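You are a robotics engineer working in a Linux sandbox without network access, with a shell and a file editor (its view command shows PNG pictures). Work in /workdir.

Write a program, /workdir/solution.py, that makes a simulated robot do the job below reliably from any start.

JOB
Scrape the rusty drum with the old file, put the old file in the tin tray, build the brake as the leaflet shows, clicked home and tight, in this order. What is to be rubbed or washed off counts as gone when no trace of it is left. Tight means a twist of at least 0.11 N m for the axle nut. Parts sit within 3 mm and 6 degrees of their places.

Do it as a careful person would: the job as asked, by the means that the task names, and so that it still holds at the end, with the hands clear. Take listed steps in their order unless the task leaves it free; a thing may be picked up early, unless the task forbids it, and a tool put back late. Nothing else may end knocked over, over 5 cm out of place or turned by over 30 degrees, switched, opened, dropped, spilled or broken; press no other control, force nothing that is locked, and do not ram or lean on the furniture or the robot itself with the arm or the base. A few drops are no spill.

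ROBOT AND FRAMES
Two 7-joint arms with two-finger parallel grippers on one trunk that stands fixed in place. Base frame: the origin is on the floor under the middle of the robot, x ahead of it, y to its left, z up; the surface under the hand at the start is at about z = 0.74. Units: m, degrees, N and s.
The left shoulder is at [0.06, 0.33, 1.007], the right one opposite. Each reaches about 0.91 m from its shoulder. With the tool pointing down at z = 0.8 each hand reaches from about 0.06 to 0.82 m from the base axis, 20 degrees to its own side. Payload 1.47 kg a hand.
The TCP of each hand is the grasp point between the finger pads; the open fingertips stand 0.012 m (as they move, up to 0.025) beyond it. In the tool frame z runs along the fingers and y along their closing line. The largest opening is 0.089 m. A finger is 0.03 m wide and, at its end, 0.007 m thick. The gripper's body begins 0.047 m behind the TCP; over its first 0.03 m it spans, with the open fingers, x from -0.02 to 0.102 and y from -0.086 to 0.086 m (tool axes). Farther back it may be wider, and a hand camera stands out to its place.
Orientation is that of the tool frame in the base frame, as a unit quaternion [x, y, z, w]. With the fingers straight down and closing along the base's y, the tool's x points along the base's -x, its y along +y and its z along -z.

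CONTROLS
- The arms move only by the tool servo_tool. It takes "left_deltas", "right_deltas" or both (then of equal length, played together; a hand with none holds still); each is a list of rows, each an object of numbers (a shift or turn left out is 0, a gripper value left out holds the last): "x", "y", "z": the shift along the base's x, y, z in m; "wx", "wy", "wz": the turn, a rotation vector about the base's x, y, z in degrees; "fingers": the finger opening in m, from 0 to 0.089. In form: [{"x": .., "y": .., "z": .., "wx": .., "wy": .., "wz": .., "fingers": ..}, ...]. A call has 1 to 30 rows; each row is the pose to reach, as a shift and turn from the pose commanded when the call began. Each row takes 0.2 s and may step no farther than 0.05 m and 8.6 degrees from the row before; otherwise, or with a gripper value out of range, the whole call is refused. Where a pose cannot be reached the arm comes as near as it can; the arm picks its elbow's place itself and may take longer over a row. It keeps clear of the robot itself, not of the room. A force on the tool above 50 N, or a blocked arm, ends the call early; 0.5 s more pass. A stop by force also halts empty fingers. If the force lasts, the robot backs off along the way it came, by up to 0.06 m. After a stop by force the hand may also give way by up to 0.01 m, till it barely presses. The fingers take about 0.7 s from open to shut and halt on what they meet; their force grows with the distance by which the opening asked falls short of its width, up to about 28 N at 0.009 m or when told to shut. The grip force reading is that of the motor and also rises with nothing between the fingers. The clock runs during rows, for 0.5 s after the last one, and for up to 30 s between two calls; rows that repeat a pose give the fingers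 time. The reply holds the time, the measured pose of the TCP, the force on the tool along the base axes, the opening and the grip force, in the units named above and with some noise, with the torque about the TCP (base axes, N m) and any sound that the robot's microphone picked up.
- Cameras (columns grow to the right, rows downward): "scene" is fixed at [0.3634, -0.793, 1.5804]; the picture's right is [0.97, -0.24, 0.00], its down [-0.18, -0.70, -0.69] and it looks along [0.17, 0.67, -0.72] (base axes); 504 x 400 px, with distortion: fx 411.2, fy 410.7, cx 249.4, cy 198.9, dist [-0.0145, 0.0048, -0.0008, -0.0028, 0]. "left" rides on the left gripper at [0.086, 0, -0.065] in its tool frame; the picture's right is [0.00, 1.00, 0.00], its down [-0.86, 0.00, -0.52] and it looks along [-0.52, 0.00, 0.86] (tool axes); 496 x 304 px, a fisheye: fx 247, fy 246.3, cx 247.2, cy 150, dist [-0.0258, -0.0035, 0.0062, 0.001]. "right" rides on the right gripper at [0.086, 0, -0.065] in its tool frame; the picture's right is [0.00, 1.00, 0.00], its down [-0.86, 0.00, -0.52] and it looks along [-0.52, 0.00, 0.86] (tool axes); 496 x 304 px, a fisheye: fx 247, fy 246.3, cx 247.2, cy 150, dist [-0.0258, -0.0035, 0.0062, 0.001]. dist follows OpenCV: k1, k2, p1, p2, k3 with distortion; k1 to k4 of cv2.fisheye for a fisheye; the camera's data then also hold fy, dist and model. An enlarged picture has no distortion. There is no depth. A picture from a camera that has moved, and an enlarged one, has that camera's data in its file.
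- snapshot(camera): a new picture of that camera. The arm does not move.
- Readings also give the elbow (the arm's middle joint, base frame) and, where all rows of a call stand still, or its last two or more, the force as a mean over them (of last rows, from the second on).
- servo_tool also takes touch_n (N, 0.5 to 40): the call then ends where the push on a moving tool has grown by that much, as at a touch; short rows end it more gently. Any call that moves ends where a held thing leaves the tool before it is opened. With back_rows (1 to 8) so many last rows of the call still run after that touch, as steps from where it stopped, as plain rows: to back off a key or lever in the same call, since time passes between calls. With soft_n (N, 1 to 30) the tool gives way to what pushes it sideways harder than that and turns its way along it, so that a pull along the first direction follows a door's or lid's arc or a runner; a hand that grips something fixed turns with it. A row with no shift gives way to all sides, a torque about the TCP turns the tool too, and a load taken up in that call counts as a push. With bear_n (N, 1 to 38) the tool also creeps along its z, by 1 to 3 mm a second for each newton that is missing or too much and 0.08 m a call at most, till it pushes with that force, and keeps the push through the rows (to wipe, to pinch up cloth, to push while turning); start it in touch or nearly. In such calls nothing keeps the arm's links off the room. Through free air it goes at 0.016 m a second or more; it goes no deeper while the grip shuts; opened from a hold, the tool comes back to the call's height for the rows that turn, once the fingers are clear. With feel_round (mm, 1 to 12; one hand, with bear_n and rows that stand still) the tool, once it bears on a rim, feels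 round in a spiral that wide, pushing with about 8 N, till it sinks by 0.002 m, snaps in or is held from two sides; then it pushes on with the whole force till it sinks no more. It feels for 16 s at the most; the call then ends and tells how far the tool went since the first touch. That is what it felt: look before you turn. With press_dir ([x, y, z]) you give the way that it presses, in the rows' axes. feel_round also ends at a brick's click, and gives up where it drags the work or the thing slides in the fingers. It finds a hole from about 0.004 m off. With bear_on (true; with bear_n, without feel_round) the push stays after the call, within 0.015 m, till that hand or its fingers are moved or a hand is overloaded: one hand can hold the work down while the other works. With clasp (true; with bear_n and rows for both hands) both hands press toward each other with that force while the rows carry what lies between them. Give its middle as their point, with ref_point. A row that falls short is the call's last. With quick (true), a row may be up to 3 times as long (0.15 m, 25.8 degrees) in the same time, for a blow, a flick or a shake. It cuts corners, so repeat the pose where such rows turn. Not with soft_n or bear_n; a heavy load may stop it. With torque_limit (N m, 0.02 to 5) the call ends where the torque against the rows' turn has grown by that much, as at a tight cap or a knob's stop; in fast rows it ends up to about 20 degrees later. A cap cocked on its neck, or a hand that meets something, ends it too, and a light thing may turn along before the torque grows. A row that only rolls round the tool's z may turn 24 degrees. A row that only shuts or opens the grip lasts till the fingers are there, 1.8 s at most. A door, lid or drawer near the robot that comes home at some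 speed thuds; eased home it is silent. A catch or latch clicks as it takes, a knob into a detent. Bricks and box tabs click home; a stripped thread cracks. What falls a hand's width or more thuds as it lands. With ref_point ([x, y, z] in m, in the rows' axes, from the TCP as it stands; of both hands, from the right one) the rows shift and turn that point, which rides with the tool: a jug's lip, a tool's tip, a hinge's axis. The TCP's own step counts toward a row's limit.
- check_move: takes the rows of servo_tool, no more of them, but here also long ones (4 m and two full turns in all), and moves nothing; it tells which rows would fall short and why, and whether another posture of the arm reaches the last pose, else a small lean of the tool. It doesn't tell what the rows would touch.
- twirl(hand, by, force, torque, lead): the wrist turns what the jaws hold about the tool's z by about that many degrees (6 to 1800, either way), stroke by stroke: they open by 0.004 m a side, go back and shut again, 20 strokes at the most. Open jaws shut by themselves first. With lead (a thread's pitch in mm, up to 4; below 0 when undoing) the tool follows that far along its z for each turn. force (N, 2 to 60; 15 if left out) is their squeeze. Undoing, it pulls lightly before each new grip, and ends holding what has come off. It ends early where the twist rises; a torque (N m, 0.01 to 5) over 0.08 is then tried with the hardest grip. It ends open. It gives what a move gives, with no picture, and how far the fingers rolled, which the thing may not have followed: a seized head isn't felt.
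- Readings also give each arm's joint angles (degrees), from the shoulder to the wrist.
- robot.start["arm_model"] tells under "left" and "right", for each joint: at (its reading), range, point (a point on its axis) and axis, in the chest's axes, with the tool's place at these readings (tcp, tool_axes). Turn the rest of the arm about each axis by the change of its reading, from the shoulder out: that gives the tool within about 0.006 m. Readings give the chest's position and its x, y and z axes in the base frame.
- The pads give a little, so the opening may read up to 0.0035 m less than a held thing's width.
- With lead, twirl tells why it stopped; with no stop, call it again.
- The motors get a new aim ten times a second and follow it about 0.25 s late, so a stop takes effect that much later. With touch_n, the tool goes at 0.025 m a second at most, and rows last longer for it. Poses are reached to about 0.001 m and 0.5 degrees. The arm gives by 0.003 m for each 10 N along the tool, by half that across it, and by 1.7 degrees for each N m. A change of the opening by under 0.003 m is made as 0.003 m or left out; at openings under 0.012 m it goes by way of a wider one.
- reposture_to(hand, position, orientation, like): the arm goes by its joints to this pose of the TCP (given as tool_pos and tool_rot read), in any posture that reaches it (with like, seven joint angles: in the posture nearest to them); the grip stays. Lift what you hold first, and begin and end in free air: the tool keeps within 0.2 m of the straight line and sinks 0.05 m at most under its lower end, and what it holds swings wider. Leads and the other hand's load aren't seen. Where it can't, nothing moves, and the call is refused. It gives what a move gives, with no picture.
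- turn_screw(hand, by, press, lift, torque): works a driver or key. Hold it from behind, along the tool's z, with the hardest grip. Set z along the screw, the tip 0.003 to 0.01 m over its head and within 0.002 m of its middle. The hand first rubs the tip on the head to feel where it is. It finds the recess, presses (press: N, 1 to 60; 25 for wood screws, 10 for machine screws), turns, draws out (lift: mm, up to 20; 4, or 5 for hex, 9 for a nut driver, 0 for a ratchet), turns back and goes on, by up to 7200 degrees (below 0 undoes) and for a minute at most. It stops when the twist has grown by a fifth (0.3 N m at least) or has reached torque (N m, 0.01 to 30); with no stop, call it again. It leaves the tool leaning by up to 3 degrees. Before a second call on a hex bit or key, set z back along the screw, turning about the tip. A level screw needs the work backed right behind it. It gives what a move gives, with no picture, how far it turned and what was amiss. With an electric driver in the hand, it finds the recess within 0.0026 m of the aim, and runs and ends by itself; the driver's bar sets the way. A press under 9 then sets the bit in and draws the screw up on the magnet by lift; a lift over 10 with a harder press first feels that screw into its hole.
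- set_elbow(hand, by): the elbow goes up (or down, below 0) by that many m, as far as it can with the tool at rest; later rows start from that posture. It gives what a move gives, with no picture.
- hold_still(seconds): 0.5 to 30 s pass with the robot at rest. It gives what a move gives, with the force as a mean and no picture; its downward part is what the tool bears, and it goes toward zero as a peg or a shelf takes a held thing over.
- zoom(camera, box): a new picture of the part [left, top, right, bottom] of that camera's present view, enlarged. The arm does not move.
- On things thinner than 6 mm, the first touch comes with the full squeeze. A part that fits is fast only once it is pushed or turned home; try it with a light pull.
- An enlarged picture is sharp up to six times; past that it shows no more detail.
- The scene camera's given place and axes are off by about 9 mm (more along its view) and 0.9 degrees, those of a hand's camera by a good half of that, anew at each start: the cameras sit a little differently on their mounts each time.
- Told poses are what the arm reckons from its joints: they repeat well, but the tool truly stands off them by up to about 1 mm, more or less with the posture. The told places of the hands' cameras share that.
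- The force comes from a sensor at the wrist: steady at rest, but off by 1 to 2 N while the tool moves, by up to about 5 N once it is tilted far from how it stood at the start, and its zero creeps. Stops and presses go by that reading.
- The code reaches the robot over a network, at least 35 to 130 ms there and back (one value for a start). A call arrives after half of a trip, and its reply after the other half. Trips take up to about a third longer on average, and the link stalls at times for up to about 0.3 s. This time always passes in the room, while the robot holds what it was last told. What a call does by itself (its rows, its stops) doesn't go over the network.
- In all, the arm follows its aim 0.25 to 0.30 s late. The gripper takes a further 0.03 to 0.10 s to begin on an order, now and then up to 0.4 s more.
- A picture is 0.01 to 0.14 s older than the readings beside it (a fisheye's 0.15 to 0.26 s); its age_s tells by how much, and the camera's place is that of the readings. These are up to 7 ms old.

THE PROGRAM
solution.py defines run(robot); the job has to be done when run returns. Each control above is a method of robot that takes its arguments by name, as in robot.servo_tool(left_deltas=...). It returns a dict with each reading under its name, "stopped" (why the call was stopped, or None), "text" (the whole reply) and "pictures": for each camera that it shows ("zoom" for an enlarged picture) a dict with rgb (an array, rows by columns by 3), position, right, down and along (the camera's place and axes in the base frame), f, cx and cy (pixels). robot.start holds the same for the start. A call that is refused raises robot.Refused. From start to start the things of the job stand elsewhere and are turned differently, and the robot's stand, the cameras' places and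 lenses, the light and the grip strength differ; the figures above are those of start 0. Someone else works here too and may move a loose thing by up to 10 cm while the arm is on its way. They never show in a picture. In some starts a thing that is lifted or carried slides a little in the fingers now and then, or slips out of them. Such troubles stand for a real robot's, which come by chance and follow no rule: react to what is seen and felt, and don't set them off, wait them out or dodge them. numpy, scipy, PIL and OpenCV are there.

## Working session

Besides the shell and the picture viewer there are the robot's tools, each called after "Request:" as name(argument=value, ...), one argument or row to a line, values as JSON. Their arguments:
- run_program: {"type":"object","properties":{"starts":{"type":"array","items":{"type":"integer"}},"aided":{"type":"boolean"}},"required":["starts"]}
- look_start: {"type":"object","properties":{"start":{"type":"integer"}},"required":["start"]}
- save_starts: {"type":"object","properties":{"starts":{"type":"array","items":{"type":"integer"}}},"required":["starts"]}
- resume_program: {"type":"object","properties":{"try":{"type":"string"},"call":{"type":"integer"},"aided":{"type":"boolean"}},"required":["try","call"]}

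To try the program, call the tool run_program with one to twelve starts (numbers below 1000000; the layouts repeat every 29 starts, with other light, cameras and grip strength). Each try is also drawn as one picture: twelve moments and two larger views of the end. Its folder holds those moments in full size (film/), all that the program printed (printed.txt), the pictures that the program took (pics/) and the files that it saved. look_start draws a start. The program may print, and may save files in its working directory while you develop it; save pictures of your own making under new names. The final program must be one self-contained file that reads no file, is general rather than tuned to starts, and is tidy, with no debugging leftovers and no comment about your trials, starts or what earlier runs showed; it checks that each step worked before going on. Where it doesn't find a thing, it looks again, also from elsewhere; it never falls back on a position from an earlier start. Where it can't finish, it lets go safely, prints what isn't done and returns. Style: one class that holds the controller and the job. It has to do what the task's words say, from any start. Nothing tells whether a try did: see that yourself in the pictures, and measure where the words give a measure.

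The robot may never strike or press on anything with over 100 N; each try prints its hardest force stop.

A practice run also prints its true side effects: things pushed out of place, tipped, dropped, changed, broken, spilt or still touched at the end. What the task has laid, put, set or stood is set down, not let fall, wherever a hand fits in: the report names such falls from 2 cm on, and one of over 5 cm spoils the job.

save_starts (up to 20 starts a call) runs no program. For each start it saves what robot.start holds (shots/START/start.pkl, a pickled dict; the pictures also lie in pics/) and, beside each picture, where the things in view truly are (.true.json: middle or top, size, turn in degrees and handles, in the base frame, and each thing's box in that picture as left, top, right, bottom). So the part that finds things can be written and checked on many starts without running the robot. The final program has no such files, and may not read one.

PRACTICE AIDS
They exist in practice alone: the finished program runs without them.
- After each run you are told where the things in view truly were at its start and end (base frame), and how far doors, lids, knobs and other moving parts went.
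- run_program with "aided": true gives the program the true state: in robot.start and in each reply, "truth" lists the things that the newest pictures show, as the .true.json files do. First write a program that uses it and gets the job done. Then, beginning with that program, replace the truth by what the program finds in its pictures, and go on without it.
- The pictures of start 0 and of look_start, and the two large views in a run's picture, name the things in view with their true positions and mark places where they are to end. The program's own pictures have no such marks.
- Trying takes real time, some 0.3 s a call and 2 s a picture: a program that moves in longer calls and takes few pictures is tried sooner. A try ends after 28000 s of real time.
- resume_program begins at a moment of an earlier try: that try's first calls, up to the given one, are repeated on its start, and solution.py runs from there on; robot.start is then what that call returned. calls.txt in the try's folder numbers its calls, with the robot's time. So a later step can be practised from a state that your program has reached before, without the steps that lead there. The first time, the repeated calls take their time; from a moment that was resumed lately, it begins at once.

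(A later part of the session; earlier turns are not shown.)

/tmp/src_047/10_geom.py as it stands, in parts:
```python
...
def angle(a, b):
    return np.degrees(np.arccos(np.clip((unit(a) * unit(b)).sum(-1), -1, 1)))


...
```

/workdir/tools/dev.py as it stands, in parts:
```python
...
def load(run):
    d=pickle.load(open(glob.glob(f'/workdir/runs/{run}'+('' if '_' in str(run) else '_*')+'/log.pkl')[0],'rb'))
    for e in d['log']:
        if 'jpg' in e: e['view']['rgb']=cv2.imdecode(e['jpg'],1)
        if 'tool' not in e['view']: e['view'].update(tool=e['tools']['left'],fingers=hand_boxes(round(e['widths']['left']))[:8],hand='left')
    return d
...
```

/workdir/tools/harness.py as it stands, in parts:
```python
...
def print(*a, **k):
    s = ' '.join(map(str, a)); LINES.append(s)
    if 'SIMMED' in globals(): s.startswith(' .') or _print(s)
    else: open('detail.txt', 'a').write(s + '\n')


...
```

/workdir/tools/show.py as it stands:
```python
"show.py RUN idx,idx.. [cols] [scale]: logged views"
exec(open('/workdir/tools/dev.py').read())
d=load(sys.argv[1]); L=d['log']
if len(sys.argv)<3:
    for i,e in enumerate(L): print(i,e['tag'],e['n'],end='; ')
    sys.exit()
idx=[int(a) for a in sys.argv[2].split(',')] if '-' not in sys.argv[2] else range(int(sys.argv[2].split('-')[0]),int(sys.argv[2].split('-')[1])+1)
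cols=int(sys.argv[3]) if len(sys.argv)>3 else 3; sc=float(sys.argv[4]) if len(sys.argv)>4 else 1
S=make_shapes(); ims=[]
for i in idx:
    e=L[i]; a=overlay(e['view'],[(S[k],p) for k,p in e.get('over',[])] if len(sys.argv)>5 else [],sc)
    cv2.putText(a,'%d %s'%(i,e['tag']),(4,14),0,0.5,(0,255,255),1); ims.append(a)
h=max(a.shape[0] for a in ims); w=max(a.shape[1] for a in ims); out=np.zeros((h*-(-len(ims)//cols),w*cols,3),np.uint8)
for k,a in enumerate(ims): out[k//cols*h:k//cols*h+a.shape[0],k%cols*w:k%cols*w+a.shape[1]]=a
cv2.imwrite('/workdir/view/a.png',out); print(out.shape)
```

Request:
run_program(
  starts=[62,64,66,67,68,69,73,76],
)

```text
start 62: the program ran to its end; ended at 2255 s after 1192 calls; force stops 0; side effects: none; picture: runs/047_start62/film.png
truly, at the start (base frame, m): old file middle [0.299, -0.056, 0.752], turned -86.0 degrees; rusty drum middle [0.566, -0.349, 0.776], turned -39.0 degrees; tray top [0.338, -0.362, 0.744], turned -97.0 degrees; new brake shoe middle [0.449, 0.078, 0.755], turned 111.0 degrees; hold-down spring middle [0.248, 0.203, 0.747], turned 60.0 degrees; wheel bearing middle [0.588, 0.478, 0.746], turned 87.0 degrees; new brake shoe middle [0.627, 0.101, 0.755], turned -84.0 degrees; wheel bearing middle [0.503, 0.503, 0.746], turned 147.0 degrees; bearing spacer middle [0.713, 0.353, 0.76], turned 148.0 degrees; wheel cylinder middle [0.696, 0.241, 0.751], turned -87.0 degrees; return spring middle [0.458, 0.334, 0.757], turned 172.0 degrees; spring retainer middle [0.36, 0.279, 0.756], turned -34.0 degrees; return spring middle [0.277, 0.366, 0.751], turned -18.0 degrees; spring retainer middle [0.335, 0.507, 0.744], turned -49.0 degrees; axle nut middle [0.307, 0.129, 0.746], turned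 -93.0 degrees; grease cap middle [0.582, 0.245, 0.77], turned 72.0 degrees
truly, at the end (base frame, m): old file middle [0.339, -0.358, 0.756], turned -97.0 degrees; rusty drum middle [0.513, -0.061, 0.839], turned 48.0 degrees; tray top [0.339, -0.362, 0.744], turned -97.0 degrees; new brake shoe middle [0.513, -0.003, 0.815], turned 90.0 degrees; hold-down spring middle [0.512, 0.008, 0.823], turned 79.0 degrees; wheel bearing middle [0.513, -0.06, 0.87], turned 29.0 degrees; new brake shoe middle [0.513, -0.117, 0.815], turned -89.0 degrees; wheel bearing middle [0.513, -0.06, 0.818], turned 167.0 degrees; bearing spacer middle [0.513, -0.06, 0.844], turned 106.0 degrees; wheel cylinder middle [0.579, -0.06, 0.814], turned -90.0 degrees; return spring middle [0.553, -0.06, 0.817], turned -90.0 degrees; spring retainer middle [0.513, 0.009, 0.835], turned -80.0 degrees; return spring middle [0.473, -0.06, 0.817], turned -90.0 degrees; spring retainer middle [0.513, -0.129, 0.835], turned -125.0 degrees; axle nut middle [0.513, -0.06, 0.882], turned -90.0 degrees; grease cap middle [0.513, -0.06, 0.882], turned 37.0 degrees
Done.
['== CHECKPOINT 18cap call 1143 t2185'] .#1192 t2255 repos l [ 339.4  480.3 1067.2] F [ 0.4 -0.6  0.6] M [11  5  2] w0.0 g22 n0

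start 64: the program ran to its end; ended at 3156 s after 1825 calls; force stops 0; side effects: none; picture: runs/047_start64/film.png
truly, at the start (base frame, m): old file middle [0.284, 0.041, 0.752], turned -104.0 degrees; rusty drum middle [0.553, -0.202, 0.776], turned 130.0 degrees; tray top [0.334, -0.31, 0.744], turned -86.0 degrees; new brake shoe middle [0.398, 0.224, 0.755], turned 95.0 degrees; wheel bearing middle [0.494, 0.485, 0.758], turned 73.0 degrees; new brake shoe middle [0.669, 0.275, 0.755], turned 158.0 degrees; hold-down spring middle [0.406, 0.133, 0.747], turned 161.0 degrees; wheel bearing middle [0.556, 0.418, 0.758], turned -98.0 degrees; bearing spacer middle [0.503, 0.384, 0.772], turned 83.0 degrees; wheel cylinder middle [0.726, 0.482, 0.751], turned -45.0 degrees; return spring middle [0.322, 0.322, 0.757], turned -154.0 degrees; spring retainer middle [0.312, 0.422, 0.747], turned -68.0 degrees; return spring middle [0.534, 0.256, 0.745], turned 81.0 degrees; spring retainer middle [0.471, 0.298, 0.744], turned 19.0 degrees; axle nut middle [0.374, 0.491, 0.758], turned -122.0 degrees; grease cap middle [0.561, 0.572, 0.758], turned 30.0 degrees
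truly, at the end (base frame, m): 
 something
Looking again: a thing slipped out of the fingers
Looking again: the retainer is not where it was
Looking again: the retainer is not where it was
Looking again: the retainer is not where it was
Looking again: the retainer is not where it was
Looking again: the retainer is not where it was
Looking again: the retainer is not where it was
Stopped, because it went wrong too often
Not done: fitting the retainer, fitting the retainer, fitting the bearing, fitting the spacer, fitting the dru
['== CHECKPOINT 11retainer call 1117 t2031'] .#1825 t3156 repos r [ 339.2 -480.1 1066.9] F [-0.4 -0.9 -0.2] M [14 -8 -2] w25.2 g0 n0

start 66: the program ran to its end; ended at 2485 s after 1447 calls; force stops 0; side effects: none; picture: runs/047_start66/film.png
truly, at the start (base frame, m): old file middle [0.452, 0.112, 0.753], turned 95.0 degrees; rusty drum middle [0.597, -0.321, 0.776], turned 99.0 degrees; tray top [0.409, -0.368, 0.744], turned -93.0 degrees; new brake shoe middle [0.575, 0.124, 0.755], turned 37.0 degrees; wheel bearing middle [0.729, 0.375, 0.758], turned -112.0 degrees; new brake shoe middle [0.747, 0.155, 0.755], turned 62.0 degrees; hold-down spring middle [0.355, 0.315, 0.747], turned -97.0 degrees; wheel bearing middle [0.727, 0.032, 0.746], turned -45.0 degrees; bearing spacer middle [0.499, 0.45, 0.76], turned 4.0 degrees; wheel cylinder middle [0.642, 0.308, 0.763], turned -48.0 degrees; return spring middle [0.458, 0.345, 0.764], turned -90.0 degrees; spring retainer middle [0.383, 0.373, 0.744], turned 55.0 degrees; return spring middle [0.807, 0.311, 0.745], turned 77.0 degrees; spring retainer middle [0.693, 0.481, 0.744], turned 101.0 degrees; axle nut middle [0.381, 0.262, 0.746], turned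 -133.0 degrees; grease cap middle [0.649, 0.413, 0.77], turned 70.0 degrees
truly, at the end (base frame, m): old file middle [0.41, -0.364, 0.756], turned -94.0 degrees; rusty drum middle [0.613, -0.06, 0.839], turned -131.0 degrees; tray top [0.409, -0.368, 0.744], turned -93.0 degrees; new brake shoe middle [0.614, -0.003, 0.815], turned 90.0 degrees; wheel bearing middle [0.613, -0.06, 0.818], turned 4.0 degrees; new brake shoe middle [0.613, -0.118, 0.815], turned -90.0 degrees; hold-down spring middle [0.613, -0.13, 0.823], turned 12.0 degrees; wheel bearing middle [0.613, -0.06, 0.87], turned 133.0 degrees; bearing spacer middle [0.613, -0.06, 0.844], turned -113.0 degrees; wheel cylinder middle [0.679, -0.06, 0.814], turned -90.0 degrees; return spring middle [0.653, -0.06, 0.817], turned 90.0 degrees; spring retainer middle [0.613, -0.129, 0.835], turned -111.0 degrees; return spring middle [0.573, -0.06, 0.817], turned 90.0 degrees; axle nut middle [0.613, -0.06, 0.882], turned 152.0 degrees; grease cap middle [0.613, -0.06, 0.882], turned 33.0 degrees; tin tray middle [0.409, -0.368, 0.75], turned -93.0 degrees
Looking again: a thing slipped out of the fingers
Looking again: the coil is not where it was
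Done.
['== CHECKPOINT 18cap call 1413 t2437'] .#1447 t2485 repos l [ 341.   479.4 1067.5] F [-0.2 -0.5  0.2] M [ 6 -3  0] w56.1 g0 n0

start 67: the program ran to its end; ended at 2496 s after 1458 calls; force stops 0; side effects: none; picture: runs/047_start67/film.png
truly, at the start (base frame, m): old file middle [0.447, 0.072, 0.752], turned -98.0 degrees; rusty drum middle [0.742, -0.137, 0.776], turned -73.0 degrees; tray top [0.464, -0.232, 0.744], turned -81.0 degrees; new brake shoe middle [0.558, 0.256, 0.755], turned 154.0 degrees; hold-down spring middle [0.701, 0.593, 0.747], turned 65.0 degrees; wheel bearing middle [0.431, 0.457, 0.746], turned 96.0 degrees; new brake shoe middle [0.835, 0.215, 0.755], turned -3.0 degrees; wheel bearing middle [0.436, 0.384, 0.746], turned 74.0 degrees; bearing spacer middle [0.673, 0.265, 0.76], turned -101.0 degrees; wheel cylinder middle [0.633, 0.553, 0.763], turned -86.0 degrees; return spring middle [0.443, 0.559, 0.745], turned -79.0 degrees; spring retainer middle [0.589, 0.346, 0.744], turned -64.0 degrees; return spring middle [0.75, 0.38, 0.757], turned -100.0 degrees; spring retainer middle [0.677, 0.501, 0.756], turned 110.0 degrees; axle nut middle [0.656, 0.441, 0.758], turned 27.0 degrees; grease cap middle [0.836, 0.39, 0.764], turned 48.0 degrees
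truly, at the end (base frame, m): old file middle [0.465, -0.237, 0.756], turned 99.0 degrees; rusty drum middle [0.663, 0.09, 0.839], turned 45.0 degrees; tray top [0.464, -0.232, 0.744], turned -81.0 degrees; new brake shoe middle [0.662, 0.148, 0.815], turned 90.0 degrees; wheel bearing middle [0.663, 0.09, 0.87], turned 59.0 degrees; new brake shoe middle [0.663, 0.032, 0.815], turned -90.0 degrees; wheel bearing middle [0.663, 0.09, 0.818], turned -92.0 degrees; bearing spacer middle [0.663, 0.09, 0.844], turned -113.0 degrees; wheel cylinder middle [0.729, 0.09, 0.814], turned 90.0 degrees; return spring middle [0.623, 0.09, 0.817], turned -90.0 degrees; return spring middle [0.703, 0.09, 0.817], turned -90.0 degrees; axle nut middle [0.663, 0.09, 0.882], turned 30.0 degrees; grease cap middle [0.663, 0.09, 0.882], turned 10.0 degrees; tin tray middle [0.464, -0.232, 0.75], turned -81.0 degrees
Looking again: the drum is not where it was
Done.
['== CHECKPOINT 18cap call 1427 t2449'] .#1458 t2496 repos l [ 339.6  479.7 1067.5] F [ 1.  -0.2  0.8] M [ 3 15 -1] w56.6 g0 n0

start 68: the program ran to its end; ended at 2455 s after 1351 calls; force stops 0; side effects: none; picture: runs/047_start68/film.png
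truly, at the start (base frame, m): old file middle [0.349, 0.007, 0.752], turned 77.0 degrees; rusty drum middle [0.616, -0.425, 0.776], turned -3.0 degrees; tray top [0.399, -0.485, 0.744], turned -93.0 degrees; new brake shoe middle [0.534, 0.102, 0.755], turned 87.0 degrees; hold-down spring middle [0.45, 0.395, 0.747], turned -34.0 degrees; wheel bearing middle [0.587, 0.475, 0.746], turned -157.0 degrees; new brake shoe middle [0.696, 0.061, 0.755], turned -27.0 degrees; hold-down spring middle [0.36, 0.365, 0.747], turned 12.0 degrees; wheel bearing middle [0.611, 0.332, 0.758], turned -87.0 degrees; bearing spacer middle [0.431, 0.28, 0.772], turned 80.0 degrees; wheel cylinder middle [0.615, 0.257, 0.763], turned -101.0 degrees; return spring middle [0.516, 0.397, 0.756], turned -82.0 degrees; spring retainer middle [0.415, 0.136, 0.744], turned 162.0 degrees; return spring middle [0.519, 0.239, 0.757], turned 154.0 degrees; spring retainer middle [0.828, 0.234, 0.744], turned -125.0 degrees; axle nut middle [0.308, 0.3, 0.746], turned -5.0 degrees
truly, at the end (base frame, m): old file middle [0.399, -0.491, 0.756], turned 87.0 degrees; rusty drum middle [0.563, -0.11, 0.839], turned 21.0 degrees; tray top [0.399, -0.485, 0.744], turned -93.0 degrees; new brake shoe middle [0.564, -0.053, 0.815], turned 90.0 degrees; hold-down spring middle [0.564, -0.041, 0.823], turned 141.0 degrees; wheel bearing middle [0.563, -0.11, 0.818], turned 53.0 degrees; new brake shoe middle [0.564, -0.167, 0.815], turned -89.0 degrees; hold-down spring middle [0.562, -0.179, 0.823], turned -60.0 degrees; wheel bearing middle [0.563, -0.11, 0.87], turned -151.0 degrees; bearing spacer middle [0.563, -0.11, 0.844], turned 25.0 degrees; wheel cylinder middle [0.629, -0.11, 0.814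], turned 90.0 degrees; return spring middle [0.523, -0.11, 0.817], turned 90.0 degrees; spring retainer middle [0.563, -0.041, 0.835], turned 141.0 degrees; return spring middle [0.603, -0.11, 0.817], turned -90.0 degrees; axle nut middle [0.563, -0.11, 0.882], turned -90.0 degrees; grease cap middle [0.563, -0.11, 0.882], turned -96.0 degrees
Looking again: a thing slipped out of the fingers
Looking again: the spacer does not go in
Done.
['== CHECKPOINT 18cap call 1321 t2408'] .#1351 t2455 repos l [ 339.5  479.  1067.6] F [ 1.   0.6 -0.6] M [-10  14  -1] w56.9 g0 n0

start 69: the program ran to its end; ended at 2225 s after 1229 calls; force stops 0; side effects: none; picture: runs/047_start69/film.png
truly, at the start (base frame, m): old file middle [0.493, -0.003, 0.752], turned -81.0 degrees; rusty drum middle [0.664, -0.154, 0.776], turned -90.0 degrees; tray top [0.473, -0.306, 0.744], turned -88.0 degrees; new brake shoe middle [0.435, 0.22, 0.755], turned 88.0 degrees; hold-down spring middle [0.774, 0.538, 0.747], turned 97.0 degrees; wheel bearing middle [0.914, 0.345, 0.746], turned -43.0 degrees; new brake shoe middle [0.725, 0.206, 0.755], turned 50.0 degrees; wheel bearing middle [0.658, 0.598, 0.746], turned 18.0 degrees; bearing spacer middle [0.61, 0.216, 0.76], turned 92.0 degrees; wheel cylinder middle [0.373, 0.324, 0.751], turned 64.0 degrees; return spring middle [0.538, 0.414, 0.757], turned 29.0 degrees; spring retainer middle [0.858, 0.512, 0.744], turned 96.0 degrees; return spring middle [0.391, 0.44, 0.745], turned 105.0 degrees; spring retainer middle [0.618, 0.418, 0.756], turned -135.0 degrees; axle nut middle [0.525, 0.493, 0.758], turned 176.0 degrees; grease cap middle [0.791, 0.322, 0.758], turned 87.0 degrees
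truly, at the end (base frame, m): old file middle [0.474, -0.314, 0.756], turned 92.0 degrees; rusty drum middle [0.613, 0.04, 0.839], turned 132.0 degrees; tray top [0.474, -0.306, 0.744], turned -88.0 degrees; new brake shoe middle [0.613, 0.097, 0.815], turned 90.0 degrees; wheel bearing middle [0.613, 0.04, 0.87], turned -75.0 degrees; new brake shoe middle [0.613, -0.018, 0.815], turned -90.0 degrees; wheel bearing middle [0.613, 0.04, 0.818], turned 118.0 degrees; bearing spacer middle [0.613, 0.04, 0.844], turned 71.0 degrees; wheel cylinder middle [0.679, 0.04, 0.814], turned 90.0 degrees; return spring middle [0.573, 0.04, 0.817], turned 90.0 degrees; return spring middle [0.653, 0.04, 0.817], turned 90.0 degrees; axle nut middle [0.613, 0.04, 0.882], turned 150.0 degrees; grease cap middle [0.613, 0.04, 0.882], turned 55.0 degrees; tin tray middle [0.474, -0.306, 0.75], turned -88.0 degrees
Done.
['== CHECKPOINT 18cap call 1179 t2152'] .#1229 t2224 repos l [ 339.6  480.2 1066.5] F [ 0.4 -0.2  0.2] M [ 3  8 -2] w0.0 g22 n0

start 73: the program ran to its end; ended at 2381 s after 1362 calls; force stops 0; side effects: none; picture: runs/047_start73/film.png
truly, at the start (base frame, m): old file middle [0.317, 0.045, 0.752], turned 90.0 degrees; rusty drum middle [0.584, -0.345, 0.776], turned 57.0 degrees; tray top [0.326, -0.347, 0.744], turned -84.0 degrees; new brake shoe middle [0.445, 0.141, 0.755], turned 96.0 degrees; wheel bearing middle [0.698, 0.123, 0.746], turned 128.0 degrees; new brake shoe middle [0.665, -0.106, 0.755], turned 168.0 degrees; wheel bearing middle [0.51, 0.321, 0.758], turned -96.0 degrees; bearing spacer middle [0.461, 0.265, 0.772], turned 54.0 degrees; wheel cylinder middle [0.292, 0.244, 0.751], turned 123.0 degrees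; return spring middle [0.52, 0.492, 0.745], turned -151.0 degrees; return spring middle [0.575, 0.1, 0.745], turned 101.0 degrees; axle nut middle [0.594, 0.356, 0.758], turned -174.0 degrees; grease cap middle [0.436, 0.401, 0.77], turned 126.0 degrees; tin tray middle [0.326, -0.347, 0.75], turned -84.0 degrees
truly, at the end (base frame, m): old file middle [0.326, -0.343, 0.756], turned -84.0 degrees; rusty drum middle [0.513, -0.06, 0.839], turned -50.0 degrees; tray top [0.326, -0.346, 0.744], turned -84.0 degrees; new brake shoe middle [0.513, -0.002, 0.815], turned 90.0 degrees; wheel bearing middle [0.513, -0.06, 0.87], turned 105.0 degrees; new brake shoe middle [0.513, -0.118, 0.815], turned -90.0 degrees; wheel bearing middle [0.513, -0.06, 0.818], turned -74.0 degrees; bearing spacer middle [0.513, -0.06, 0.844], turned 27.0 degrees; wheel cylinder middle [0.579, -0.06, 0.814], turned -90.0 degrees; return spring middle [0.553, -0.06, 0.817], turned -91.0 degrees; return spring middle [0.473, -0.06, 0.817], turned 90.0 degrees; axle nut middle [0.513, -0.06, 0.882], turned 151.0 degrees; grease cap middle [0.513, -0.06, 0.882], turned 76.0 degrees; tin tray middle [0.326, -0.346, 0.75], turned -84.0 degrees
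Looking again: the cylinder is not where it was
Looking again: the retainer is not held
Done.
['== CHECKPOINT 18cap call 1310 t2312'] .#1362 t2381 repos l [ 341.   479.7 1066.9] F [-0.3  0.7 -0.1] M [-14  -6   1] w0.0 g18 n0

start 76: the program ran to its end; ended at 3531 s after 2190 calls; force stops 1, the hardest at 50 N; side effects: none; picture: runs/047_start76/film.png
truly, at the start (base frame, m): old file middle [0.317, 0.108, 0.752], turned 90.0 degrees; rusty drum middle [0.57, -0.367, 0.776], turned 8.0 degrees; tray top [0.348, -0.423, 0.744], turned -92.0 degrees; new brake shoe middle [0.413, 0.015, 0.755], turned 144.0 degrees; hold-down spring middle [0.669, 0.291, 0.759], turned -67.0 degrees; wheel bearing middle [0.611, 0.453, 0.746], turned 25.0 degrees; new brake shoe middle [0.653, 0.073, 0.755], turned 90.0 degrees; hold-down spring middle [0.517, 0.228, 0.759], turned -103.0 degrees; wheel bearing middle [0.528, 0.107, 0.746], turned 75.0 degrees; bearing spacer middle [0.719, 0.392, 0.76], turned 15.0 degrees; wheel cylinder middle [0.715, -0.004, 0.751], turned 165.0 degrees; return spring middle [0.608, 0.222, 0.757], turned 2.0 degrees; spring retainer middle [0.787, -0.03, 0.744], turned 41.0 degrees; return spring middle [0.343, 0.276, 0.745], turned -85.0 degrees; spring retainer middle [0.545, 0.418, 0.744], turned 57.0 degrees; axle nut middle [0.591, 0.004, 0.746], turned 120.0 degrees
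truly, at the end (base frame, m): old file middle [0.348, -0.41, 0.756], turned -93.0 degrees; rusty drum middle [0.563, -0.11, 0.839], turned -58.0 degrees; tray top [0.348, -0.423, 0.744], turned -92.0 degrees; new brake shoe middle [0.564, -0.168, 0.815], turned -90.0 degrees; wheel bearing middle [0.563, -0.11, 0.872], turned -30.0 degrees; new brake shoe middle [0.564, -0.052, 0.815], turned 90.0 degrees; wheel bearing middle [0.563, -0.11, 0.818], turned -64.0 degrees; bearing spacer middle [0.563, -0.11, 0.844], turned -80.0 degrees; wheel cylinder middle [0.629, -0.11, 0.814], turned 90.0 degrees; return spring middle [0.603, -0.11, 0.817], turned 90.0 degrees; return spring middle [0.523, -0.11, 0.817], turned 90.0 degrees; spring retainer middle [0.563, -0.041, 0.835], turned 37.0 degrees; axle nut middle [0.318, 0.069, 0.751], turned -180.0 degrees; grease cap middle [0.439, 0.157, 0.766], turned -148.0 degrees; tin tray middle [0.348, -0.423, 0.75], turned -92.0 degrees
Looking again: the drum is not where it was
Looking again: a thing slipped out of the fingers
Looking again: the nut could not be taken the right way
Looking again: a thing slipped out of the fingers
Looking again: the nut could not be taken the right way
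Looking again: a thing slipped out of the fingers
Looking again: a thing slipped out of the fingers
Stopped, because it went wrong too often
Not done: fitting the nut, fitting the cap
['== CHECKPOINT 17mount_nut call 1162 t1920'] .#2190 t3531 repos r [ 339.  -480.5 1066.6] F [-1.1  0.5  0.3] M [ -8 -14   1] w0.0 g22 n0
```

```bash
cd /workdir; grep -v '^ \.\|posture off' runs/047_start64/detail.txt | awk '/CHECKPOINT 11retainer/{f=1} f' | cut -c1-150 | head -90
```

```text
== CHECKPOINT 11retainer call 1117 t2031
   [193] glance retainer [ 0.3 -0.6 -0. ] [ 0. -0.  0.] q 0.96
#1127 t2046 picked retainer lean 0 left [470.8 297.8 766.1] F [-0.1  0.4  0.7] w 15.0
   [194] held retainer [-0.1 -0.1 -1.1] [-0.  -0.2 -0. ] q 0.96
#1138 t2061   touch left off [ 0.3 -0.3 -0.9] [ 0.  0. -0.] F [0.1 0.5 1. ] w 15.0
#1139 t2063   press 6 {'upright': np.False_} left off [ 0.3 -0.3 -1. ] [ 0.  -0.1  0.1] F [-1.6  0.6  6.8] w 15.0
#1140 t2065   press 14  left off [ 0.2 -0.3 -1. ] [ 0.2 -0.3  0.1] F [-3.   2.3 15. ] w 15.0
#1143 t2069   unloaded left off [-0.1  0.1 -0.9] [-0.1 -0.1 -0. ] F [ 0.7 -0.4  2.6] w 15.0
   [195] glance retainer [ 0.  -0.1 -0.8] [-0.1 -0.1 -0. ] q 0.97
#1152 t2079   press 8  left off [-0.2  0.  -2.3] [0. 0. 0.] F [-1.9  1.2  8.8] w 0.0
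#1153 t2082   press 20  left off [-0.2  0.  -2.4] [0. 0. 0.] F [-3.1  2.2 22. ] w 0.0
#1154 t2084   press 30  left off [-0.2 -0.2 -2.6] [0. 0. 0.] F [-6.3  4.7 32. ] w 0.0
   poked retainer False
   [196] glance retainer [-0.5  0.4  0. ] [ 0. -0.  0.] q 0.92
#1171 t2110 picked retainer lean 20 right [512.8 103.4 854.7] F [ 0.2 -0.8  0. ] w 16.0
   tugged retainer right
   [197] glance retainer [-2.8  0.5  0.1] [0. 0. 0.] q 0.37
Looking again: the retainer is not where it was
   [210] examine retainer False [593.4  70.4 804.1] tilt 0
   [212] examine retainer False [431.5   6.1 804.1] tilt 0
   [214] examine retainer False [427.4  26.1 804.1] tilt 0
   [216] examine retainer False [447.5  14.2 804.1] tilt 0
#1273 t2268 surveyed
#1281 t2282   press 8  left off [ 0.1  0.1 -2.1] [0. 0. 0.] F [-2.4  1.2  8.6] w 0.0
#1282 t2284   press 20  left off [-0.1  0.2 -2.3] [0. 0. 0.] F [-4.3  2.9 21. ] w 0.0
#1283 t2286   press 30  left off [-0.2  0.3 -2.4] [0. 0. 0.] F [-7.   3.4 32.1] w 0.0
   poked retainer False
   [220] glance retainer [ 0.3 -0.4  0.1] [ 0. -0.  0.] q 0.94
#1299 t2314 picked retainer lean 20 right [513.3 102.  853.5] F [-0.1 -0.9  0.7] w 15.6
   tugged retainer right
   [221] glance retainer [ 1.  -1.1 -0. ] [0. 0. 0.] q 0.42
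Looking again: the retainer is not where it was
   [234] examine retainer False [593.4  70.4 804.1] tilt 0
   [236] examine retainer False [431.5   8.1 804.1] tilt 0
   [238] examine retainer False [427.4  28.1 804.1] tilt 0
   [240] examine retainer False [449.5  14.2 804.1] tilt 0
#1399 t2469 surveyed
#1407 t2483   press 8  left off [-0.1  0.  -2.3] [0. 0. 0.] F [-2.2  1.4  9. ] w 0.0
#1408 t2485   press 20  left off [-0.3  0.  -2.3] [0. 0. 0.] F [-4.5  3.2 21.5] w 0.0
#1409 t2488   press 30  left off [-0.4  0.1 -2.4] [0. 0. 0.] F [-7.7  3.9 32.6] w 0.0
   poked retainer False
   [244] glance retainer [-0.8  0.1  0.1] [ 0. -0. -0.] q 0.94
#1425 t2516 picked retainer lean 20 right [513.7 101.9 853.6] F [-0.4 -1.   0.7] w 16.0
   tugged retainer right
   [245] glance retainer [ 0.3 -3.1 -0. ] [-0.  0.  0.] q 0.42
Looking again: the retainer is not where it was
   [258] examine retainer False [591.4  70.4 804.1] tilt 0
   [260] examine retainer False [431.5  10.1 804.1] tilt 0
   [262] examine retainer False [427.4  30.1 804.1] tilt 0
   [264] examine retainer False [449.5  14.2 804.1] tilt 0
#1525 t2666 surveyed
#1533 t2680   press 8  left off [-0.1  0.1 -2.1] [0. 0. 0.] F [0.6 1.2 8.1] w 0.0
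#1534 t2682   press 20  left off [-0.1  0.  -2.1] [0. 0. 0.] F [-4.5  3.1 21.4] w 0.0
#1535 t2685   press 30  left off [-0.   0.  -2.1] [0. 0. 0.] F [-7.2  4.1 32.6] w 0.0
   poked retainer False
   [268] glance retainer [-0.4  0.3  0.1] [ 0. -0. -0.] q 0.94
#1551 t2713 picked retainer lean 20 right [513.  102.8 854.6] F [ 1.4 -1.4  0.3] w 15.0
   tugged retainer right
   [269] glance retainer [ 1.2 -1.4 -0.1] [-0.  0. -0.] q 0.44
Looking again: the retainer is not where it was
   [282] examine retainer False [593.4  70.4 804.1] tilt 0
   [284] examine retainer False [431.5  10.1 804.1] tilt 0
   [286] examine retainer False [427.4  30.1 804.1] tilt 0
   [288] examine retainer False [449.5  14.2 804.1] tilt 0
#1652 t2869 surveyed
#1660 t2883   press 8  left off [ 0.1  0.9 -2.1] [0. 0. 0.] F [-1.   2.3  8.5] w 0.0
#1661 t2885   press 20  left off [ 0.1  0.8 -2.1] [0. 0. 0.] F [-4.8  3.4 21.4] w 0.0
#1662 t2887   press 30  left off [ 0.2  0.8 -2.1] [0. 0. 0.] F [-8.   4.5 32.4] w 0.0
   poked retainer False
   [292] glance retainer [0.2 0.2 0.1] [ 0. -0.  0.] q 0.94
#1677 t2914 picked retainer lean 20 right [513.  102.3 853.2] F [-0.7 -1.   0.4] w 16.0
   tugged retainer right
   [293] glance retainer [ 0.3 -1.9 -0. ] [-0. -0.  0.] q 0.45
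Looking again: the retainer is not where it was
   [306] examine retainer False [593.4  70.4 804.1] tilt 0
   [308] examine retainer False [431.5   8.1 804.1] tilt 0
   [310] examine retainer False [427.4  28.1 804.1] tilt 0
   [312] examine retainer False [449.5  14.2 804.1] tilt 0
#1777 t3065 surveyed
#1785 t3079   press 8  left off [ 0.1 -0.3 -2.1] [0. 0. 0.] F [-1.   2.3  8.6] w 0.0
#1786 t3081   press 20  left off [-0.  -0.3 -2.1] [0. 0. 0.] F [-4.2  3.4 21.3] w 0.0
#1787 t3083   press 30  left off [-0.1 -0.3 -2.2] [0. 0. 0.] F [-7.2  4.1 32.3] w 0.0
   poked retainer False
   [316] glance retainer [-0.3 -0.3  0.1] [ 0. -0. -0.] q 0.93
#1803 t3111 picked retainer lean 20 right [513.9 100.9 854. ] F [-0.7 -1.2  0.1] w 15.6
   tugged retainer right
   [317] glance retainer [ 0.  -2.9 -0.1] [-0.  0.  0.] q 0.43
Looking again: the retainer is not where it was
Stopped, because it went wrong too often
Not done: fitting the retainer, fitting the retainer, fitting the bearing, fitting the spacer, fitting the drum, fitting the bearing, fitting the nut,
```

```bash
cd /workdir && python3 tools/show.py 047_start64 195,196,197,220,221,245 3 0.7 o; sed -n '/#1171 t2110/,/\[197\]/p' runs/047_start64/detail.txt | cut -c1-140 | head -24
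```

```text
(694, 1041, 3)
 .#1171 t2110 servo r [512.4 102.8 854.5] F [ 0.2 -0.8  0. ] M [ 13 -16  -7] w16.0 g27 n1 
#1171 t2110 picked retainer lean 20 right [512.8 103.4 854.7] F [ 0.2 -0.8  0. ] w 16.0
 .#1172 t2112 servo r [512.4 102.8 854.5] F [-0.5 -0.9  0. ] M [ 11 -14  -6] w16.0 g28 n3 
 .#1173 t2113 servo r [512.3 102.7 855.5] F [-0.9 -1.  -0.1] M [ 12 -15  -7] w16.0 g29 n3 
 .#1174 t2114 servo r [512.3 102.7 855.5] F [-0.5 -0.8  0. ] M [10 -9 -4] w16.0 g28 n3 
 .#1175 t2115 servo r [512.6 103.1 855.9] F [-0.5 -0.8 -0.3] M [11 -8 -4] w16.0 g28 n3 
 .#1176 t2117 servo r [512.8 103.1 857.3] F [-0.2 -0.3 -0.5] M [ 5 -3 -2] w16.0 g28 n3 
 .#1177 t2118 servo r [512.8 103.1 857.2] F [-0.4 -0.6 -0.4] M [ 9 -6 -3] w16.0 g27 n3 
 .#1178 t2119 servo r [512.8 103.1 858.1] F [-0.5 -1.1 -0.7] M [17 -8 -4] w16.0 g28 n3 
 .#1179 t2120 servo r [512.8 103.  858. ] F [-0.8 -0.6 -0.2] M [  9 -12  -5] w16.0 g28 n3 
 .#1180 t2122 servo r [513.4 103.8 858.9] F [-0.5 -1.1 -0.1] M [15 -8 -4] w16.0 g28 n3 
 .#1181 t2123 servo r [513.5 103.8 859. ] F [-0.5 -1.  -0.4] M [16 -7 -4] w16.0 g28 n3 
   tugged retainer right
 .#1182 t2124 servo r [512.4 104.4 859.3] F [-0.5 -0.7 -0.7] M [14 -7 -3] w15.6 g28 n17 {'touch_n': 2}
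 .#1183 t2125 servo r [513.  103.5 859.1] F [-0.5 -1.  -0.9] M [17 -8 -3] w20.7 g0 n1 
 .#1184 t2126 servo r [513.  103.7 898.5] F [-0.9 -0.8 -0.7] M [ 13 -15  -6] w20.7 g0 n2 
 .#1185 t2142 servo r [513.1 104.  898.9] F [-0.9 -0.9 -0.1] M [ 13 -14  -5] w24.8 g0 n1 
 .#1186 t2144 servo r [512.8 103.6 955.4] F [-0.6 -0.9 -0.4] M [14 -9 -3] w24.8 g0 n3 
 .#1187 t2148 repos r [520.8  99.4 955. ] F [-0.3 -0.7 -0.1] M [11 -5 -4] w24.8 g0 n0 
 .#1188 t2149 servo r [520.9 100.  878.4] F [-0.5 -0.7 -0.2] M [10 -8 -4] w24.8 g0 n4 
   [197] glance retainer [-2.8  0.5  0.1] [0. 0. 0.] q 0.37
```

View /workdir/view/a.png

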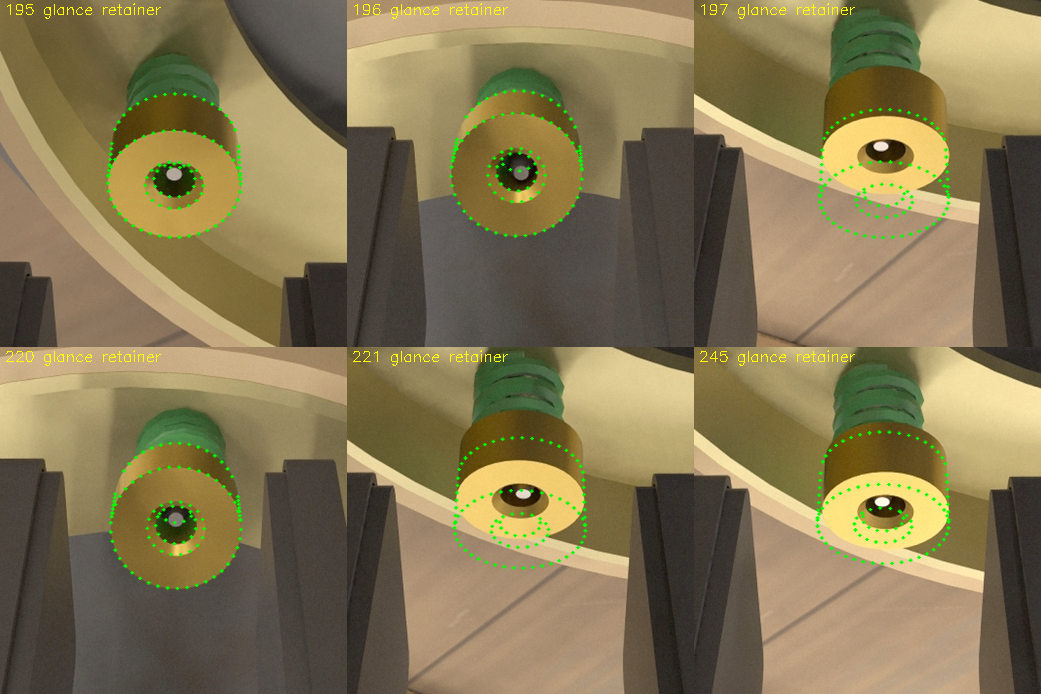

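```bash
cd /workdir && grep -v '^ \.\|posture off' runs/047_start76/detail.txt | awk '/CHECKPOINT 16bearing/{f=1} f' | cut -c1-150 | head -120; grep -n -i "force" runs/047_start76/detail.txt | cut -c1-170 | head -5
```

```text
== CHECKPOINT 16bearing call 1124 t1864
   [170] glance bearing [0.4 0.5 0. ] [-0.  0.  0.] q 0.92
#1135 t1882 picked bearing lean 0 left [611.2 453.8 771. ] F [-0.1  0.1  0.2] w 38.8
   [171] held bearing [ 0.7  0.  -0.2] [ 0.2 -0.4  0. ] q 0.93
#1146 t1897   touch left off [-0.2 -0.2  4.1] [ 0.1 -0.2 -0.5] F [-0.6  0.9  0.6] w 38.8
#1150 t1904   unloaded left off [ 0.5 -0.6  1.8] [0.1 0.  0. ] F [-0.9  1.   2.8] w 38.4
#1154 t1911   unloaded left off [ 0.8 -0.5  1.3] [ 0.1  0.3 -0. ] F [1.4 1.3 0.5] w 38.4
#1155 t1913   press 6 {'upright': np.False_} left off [ 0.6 -0.5  1.3] [-0.   0.1  0.1] F [1.2 1.8 5.8] w 38.4
#1158 t1916   unloaded left off [ 0.7 -0.5  1.3] [ 0.   0.2 -0. ] F [-0.3  1.5  2.5] w 38.4
   [172] glance bearing [ 0.4 -0.2  2. ] [ 0.2  0.2 -0. ] q 0.93
== CHECKPOINT 17mount_nut call 1162 t1920
   [173] glance nut [ 0.7  1.  -0.2] [ 0.  -0.   0.1] q 0.82
#1176 t1944 picked nut lean 10 right [591.6  14.  771.4] F [-0.2  0.6 -0.6] w 18.9
   #1179 repos: heard: thud | stopped (right hand): the held thing left the tool
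Looking again: a thing slipped out of the fingers
#1229 t2010 surveyed
   [188] glance nut [0.4 0.9 0.1] [-0.  0. -0.] q 0.86
#1241 t2035 picked nut lean 40 right [361.3  82.4 770.7] F [-0.7 -0.2 -0.6] w 25.7
   #1244 REFUSED reposture_to: it found no way there; nothing moved
   #1246 REFUSED reposture_to: it found no way there; nothing moved
   #1248 REFUSED reposture_to: it found no way there; nothing moved
   [189] held nut [-0.5  0.2 -0.4] [ 0. -1.  0.] q 0.89
#1266 t2067 set down right [ 340.2 -479.7 1066.7] F [-0.8  0.4 -0.4] w 34.3
   [192] glance nut [-0.3  1.4 -0.1] [-0. -0.  0.] q 0.83
#1278 t2096 picked nut lean 28 right [358.1  82.5 774.3] F [-0.3  0.1 -0.2] w 25.2
   [193] held nut [-0.2 -0.   0.6] [-0.  -0.5  0. ] q 0.89
#1297 t2121 set down right [ 341.1 -479.4 1067.3] F [-0.6  0.1 -0.6] w 34.0
   [196] glance nut [ 0.2  1.1 -0.1] [-0.   0.   0.1] q 0.9
#1308 t2146 picked nut lean 28 right [369.7  82.6 774.8] F [-0.9 -0.1 -0.1] w 25.2
   [197] held nut [ 0.1  0.2 -0.2] [-0.  -0.5 -0.1] q 0.87
#1327 t2171 set down right [ 340.6 -479.6 1066.8] F [-0.9 -0.7 -0.2] w 34.8
   [200] glance nut [ 0.4  0.2 -0. ] [ 0.  -0.   0.2] q 0.81
#1337 t2193 picked nut lean 39 left [376.6  66.4 778.9] F [-0.2  1.1  3. ] w 22.8
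   [201] held nut [ 0.5 -0.   0.4] [ 0.1 -0.6 -0.1] q 0.88
#1355 t2214 set down left [407.6  35.5 845. ] F [0.4 0.4 0.7] w 34.3
   [204] glance nut [ 1.3  1.1 -0.1] [-0.  -0.   0.1] q 0.86
#1366 t2240 picked nut lean 28 right [447.9  25.3 774.1] F [-1.1  0.2 -0.5] w 25.2
   [205] held nut [-0.5 -0.1  0.1] [-0.  -0.9 -0. ] q 0.89
#1385 t2265 set down right [ 340.6 -479.2 1067.3] F [-1.4  0.3  0. ] w 34.3
   [208] glance nut [0.6 0.8 0. ] [-0.  -0.   0.2] q 0.91
#1397 t2293 picked nut lean 29 right [355.6  82.2 776. ] F [-0.9  0.6  1.6] w 24.5
   [209] held nut [ 0.2  0.2 -0. ] [ 0.  -0.3  0. ] q 0.92
#1416 t2319 set down right [ 340.  -479.3 1066.6] F [-1.  -0.2 -0.2] w 34.0
   [212] glance nut [-0.   1.4 -0. ] [-0.  -0.  -0.2] q 0.85
#1428 t2347 picked nut lean 28 right [358.5  85.3 773.8] F [-1.  -0.3  0.3] w 25.7
   [213] held nut [-0.7  0.3  0.1] [-0.  -0.7 -0.1] q 0.85
#1447 t2372 set down right [ 340.8 -479.5 1067.2] F [-1.1 -0.2  0.1] w 34.3
   [216] glance nut [ 0.5  1.2 -0. ] [ 0.  -0.   0.1] q 0.92
#1459 t2399 picked nut lean 29 right [346.3  87.4 776.2] F [-1.4  0.   1.8] w 24.5
   [217] held nut [-0.1  0.1  0. ] [ 0.  -1.2  0. ] q 0.9
#1478 t2424 set down right [ 340.6 -479.6 1067.2] F [-1.3 -0.2 -0.2] w 34.0
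   [220] glance nut [-0.1  1.4 -0. ] [-0.  0.  0.] q 0.89
#1490 t2452 picked nut lean 29 right [358.6  74.7 776.4] F [-0.7  0.   0.6] w 24.5
   [221] held nut [-0.6  0.   0.1] [ 0.  -0.9  0. ] q 0.9
#1509 t2476 set down right [ 339.9 -479.8 1067.7] F [-1.2 -0.6 -0.2] w 34.0
Looking again: the nut could not be taken the right way
#1552 t2530 surveyed
   [236] glance nut [-0.6  1.   0.1] [0.  0.  0.2] q 0.83
#1563 t2547 picked nut lean 28 right [355.   64.9 774. ] F [-0.6 -0.3  0.2] w 25.7
   #1567 servo: stopped in row 4 (right hand): the held thing left the tool
Looking again: a thing slipped out of the fingers
#1617 t2613 surveyed
   [251] glance nut [0.2 0.6 0.1] [-0.  0. -0.] q 0.83
#1629 t2634 picked nut lean 40 right [323.6  60.7 771.3] F [ 0.1 -0.3  0.7] w 25.7
   #1632 REFUSED reposture_to: it found no way there; nothing moved
   #1634 REFUSED reposture_to: it found no way there; nothing moved
   #1636 REFUSED reposture_to: it found no way there; nothing moved
   #1638 REFUSED reposture_to: it found no way there; nothing moved
   [252] held nut [-0.7  0.1  0.1] [ 0. -1.  0.] q 0.87
#1656 t2666 set down right [ 340.5 -480.  1066.7] F [-0.5  0.1  0.2] w 34.3
   [255] glance nut [-0.1  1.1 -0. ] [-0.  0.  0.] q 0.89
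#1668 t2695 picked nut lean 29 right [348.6  71.2 775.9] F [-0.6  0.2  1.2] w 24.8
   [256] held nut [0.1 0.  0.5] [ 0. -2.  0.] q 0.89
#1687 t2719 set down right [ 340.1 -479.9 1066.9] F [-0.4  0.  -0.1] w 34.0
   [259] glance nut [-0.4  1.  -0. ] [ 0.   0.  -0.1] q 0.88
#1699 t2748 picked nut lean 28 right [345.9  78.2 774.2] F [-0.2  0.2 -0.1] w 25.2
   [260] held nut [-0.2  0.1  0.4] [-0.  -0.3  0. ] q 0.9
#1718 t2773 set down right [ 339.8 -480.  1067.2] F [-0.9  0.3  0.1] w 34.3
   [263] glance nut [ 0.4  0.8 -0.1] [-0.  0.  0.] q 0.89
#1729 t2799 picked nut lean 28 right [370.9  80.9 774. ] F [-0.5 -0.1  0.4] w 25.2
   [264] held nut [-0.  -0.1 -0.3] [ 0.  -0.6  0. ] q 0.9
#1748 t2823 set down right [ 340.3 -478.7 1066.7] F [-0.5  0.5  0.3] w 34.3
   [267] glance nut [ 0.5  1.3 -0.1] [-0.  -0.   0.1] q 0.88
#1760 t2851 picked nut lean 28 right [353.   94.8 774.3] F [-1.   0.3  0.6] w 25.2
   [268] held nut [-0.3  0.1 -0.5] [-0.  -0.8 -0.1] q 0.89
#1779 t2874 set down right [ 339.8 -479.9 1067. ] F [-0.5  0.1  0.7] w 34.3
   [271] glance nut [ 0.4  0.1 -0. ] [ 0. -0.  0.] q 0.81
#1789 t2897 picked nut lean 39 left [375.5  62.6 779.4] F [0.7 1.  4.3] w 22.4
   [272] held nut [ 0.8 -0.   0.8] [ 0.1  0.7 -0.1] q 0.89
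#1807 t2917 set down left [406.4  35.4 845. ] F [0.5 0.3 0.9] w 34.0
   [275] glance nut [ 1.1  0.8 -0.1] [-0.   0.   0.2] q 0.92
#1818 t2943 picked nut lean 29 right [439.1  23.9 776.4] F [-0.5  1.1  1.7] w 24.5
   [276] held nut [-0.4  0.4 -0.3] [-0.  -0.1 -0. ] q 0.91
#1837 t2969 set down right [ 340.5 -479.6 1067.1] F [-0.8  0.7  0.3] w 34.0
   [279] glance nut [ 0.   1.1 -0.1] [-0.   0.  -0.3] q 0.87
#1849 t2996 picked nut lean 29 right [357.9  75.6 776.2] F [-0.7  0.3  0.3] w 24.5
   [280] held nut [0.  0.  0.3] [ 0.  -0.5  0.1] q 0.92
#1868 t3019 set down right [ 339.7 -479.9 1067.1] F [-0.3  0.6  0.3] w 34.0
   [283] glance nut [-0.1  1.4  0. ] [ 0.  -0.  -0.1] q 0.86
#1880 t3045 picked nut lean 28 right [345.7  78.3 773.8] F [-0.3  0.2  0.3] w 25.7
   [284] held nut [-1.2  0.3  0.4] [ 0.  -0.7 -0. ] q 0.89
#1899 t3070 set down right [ 340.5 -479.2 1066.8] F [-0.8  0.5  0.7] w 34.3
Looking again: the nut could not be taken the right way
#1942 t3124 surveyed
   [299] glance nut [ 0.8  1.2 -0.1] [-0. -0. -0.] q 0.89
#1953 t3145 picked nut lean 28 right [354.6  93.4 772.7] F [-0.8  1.   0.5] w 25.7
   [300] held nut [-0.4 -0.   0.1] [-0. -0.  0.] q 0.86
#1972 t3170 set down right [ 340.2 -479.7 1067.2] F [-0.8  1.1  0.6] w 34.3
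   [305] glance nut [0.4 0.7 0.1] [-0.  -0.   0.1] q 0.91
#1990 t3216 picked nut lean 29 right [356.2  83.8 776.2] F [-0.8  1.   1.3] w 24.5
   [306] held nut [-0.3  0.4 -0. ] [-0.  -0.5 -0. ] q 0.91
#2009 t3242 set down right [ 339.4 -480.1 1067.1] F [-0.4  0.5  0.1] w 34.0
   [309] glance nut [0.  1.2 0. ] [ 0.  -0.   0.2] q 0.89
#2021 t3270 picked nut lean 29 right [358.4  75.6 776.1] F [-1.2  0.2  3.1] w 24.5
   #2022 servo: stopped in row 2 (right hand): the held thing left the tool
Looking again: a thing slipped out of the fingers
#2072 t3332 surveyed
   [324] glance nut [0.2 0.9 0.1] [-0.  0.  0.] q 0.87
#2084 t3356 picked nut lean 40 right [372.1  50.1 771. ] F [-1.   0.2  0.4] w 25.7
   [325] held nut [-0.6 -0.  -0. ] [ 0.  -0.8  0. ] q 0.87
459:   #629 servo: heard: snap | stopped in row 3 (right hand): the force on the tool passed its limit at 50 N (the readings are from after the stop)
```

```bash
cd /workdir && cat > m51.py <<'EOF'
exec(open('/workdir/tools/dev.py').read())
np.set_printoptions(precision=1,suppress=True)
d=pickle.load(open('/workdir/runs/047_start76/log.pkl','rb'))
last=None
for i,e in enumerate(d['log']):
    if i>172 and i<260 and 'over' in e and e['over'][0][0]=='nut' and e['tag']!=last:
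        p=e['over'][0][1]; T=e['view']['tool']; print(i,e['tag'],p[:3,3],'tilt %.0f'%angle(p[:3,2],Z),'lean %.0f'%angle(T[:3,2],-Z))
    last=e['tag']
EOF
python3 m51.py | head -30; python3 tools/show.py 047_start76 188,189,190,192,193,194,196,200 4 0.55 o; grep -n 'nut=' -A4 src/20_shapes.py | cut -c1-200
```

```text
173 glance nut [591.5   4.8 747.4] tilt 0 lean 10
186 exam nut [370.1  91.  747.5] tilt 180 lean 2
188 glance nut [370.4  91.9 747.6] tilt 180 lean 40
189 held nut [363.7  79.2 776.3] tilt 104 lean 35
190 exam nut [369.7  77.3 752.2] tilt 109 lean 2
192 glance nut [369.4  78.7 752.2] tilt 109 lean 28
193 held nut [362.6  78.7 777.3] tilt 89 lean 20
194 exam nut [354.9  79.1 752. ] tilt 109 lean 2
196 glance nut [355.1  80.2 752. ] tilt 109 lean 28
197 held nut [361.5  77.8 777.5] tilt 89 lean 20
198 exam nut [362.6  71.2 751.9] tilt 109 lean 2
200 glance nut [363.   71.4 751.9] tilt 109 lean 39
201 held nut [442.   18.  777.3] tilt 90 lean 50
202 exam nut [442.1  10.5 752.1] tilt 109 lean 17
204 glance nut [443.4  11.6 752. ] tilt 109 lean 28
205 held nut [361.9  76.8 776.5] tilt 89 lean 20
206 exam nut [362.1  70.1 751.9] tilt 109 lean 2
208 glance nut [362.6  70.9 751.9] tilt 109 lean 29
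209 held nut [364.3  78.6 777.3] tilt 90 lean 30
210 exam nut [370.7  74.4 752.1] tilt 109 lean 2
212 glance nut [370.7  75.9 752.1] tilt 109 lean 28
213 held nut [362.4  77.9 777.5] tilt 89 lean 20
214 exam nut [355.5  78.6 751.9] tilt 109 lean 2
216 glance nut [356.   79.8 751.8] tilt 109 lean 29
217 held nut [363.8  77.9 777.2] tilt 89 lean 30
218 exam nut [371.4  74.2 752. ] tilt 110 lean 2
220 glance nut [371.2  75.6 752. ] tilt 109 lean 29
221 held nut [363.9  77.7 777.5] tilt 89 lean 30
222 exam nut [370.8  64.9 752.1] tilt 109 lean 2
236 glance nut [370.2  65.8 752.1] tilt 109 lean 28
(546, 1092, 3)
150:        nut=finished(tube(6.2, 12.7, -6, -3.6, 1.8, creases=[0, 1, 2]), tube(6.2, 9.8, -3.6, 6, 1.8, creases=[3]),
151-                     *(line(a + z * Z, b + z * Z, 1.8) for a, b in zip(hexagon, hexagon[1:]) for z in (-3.6, 6)),
152-                     *(line(a - 3.6 * Z, a + 6 * Z, 1.8) for a in hexagon[1:])),
153-        cap=finished(lathe([(23.5, -18), (25.6, -18), (25.6, 14), (22, 18), (0, 18), (0, 15), (23.5, 13)], 3,
154-                           creases=[0, 1, 2, 3])),
```

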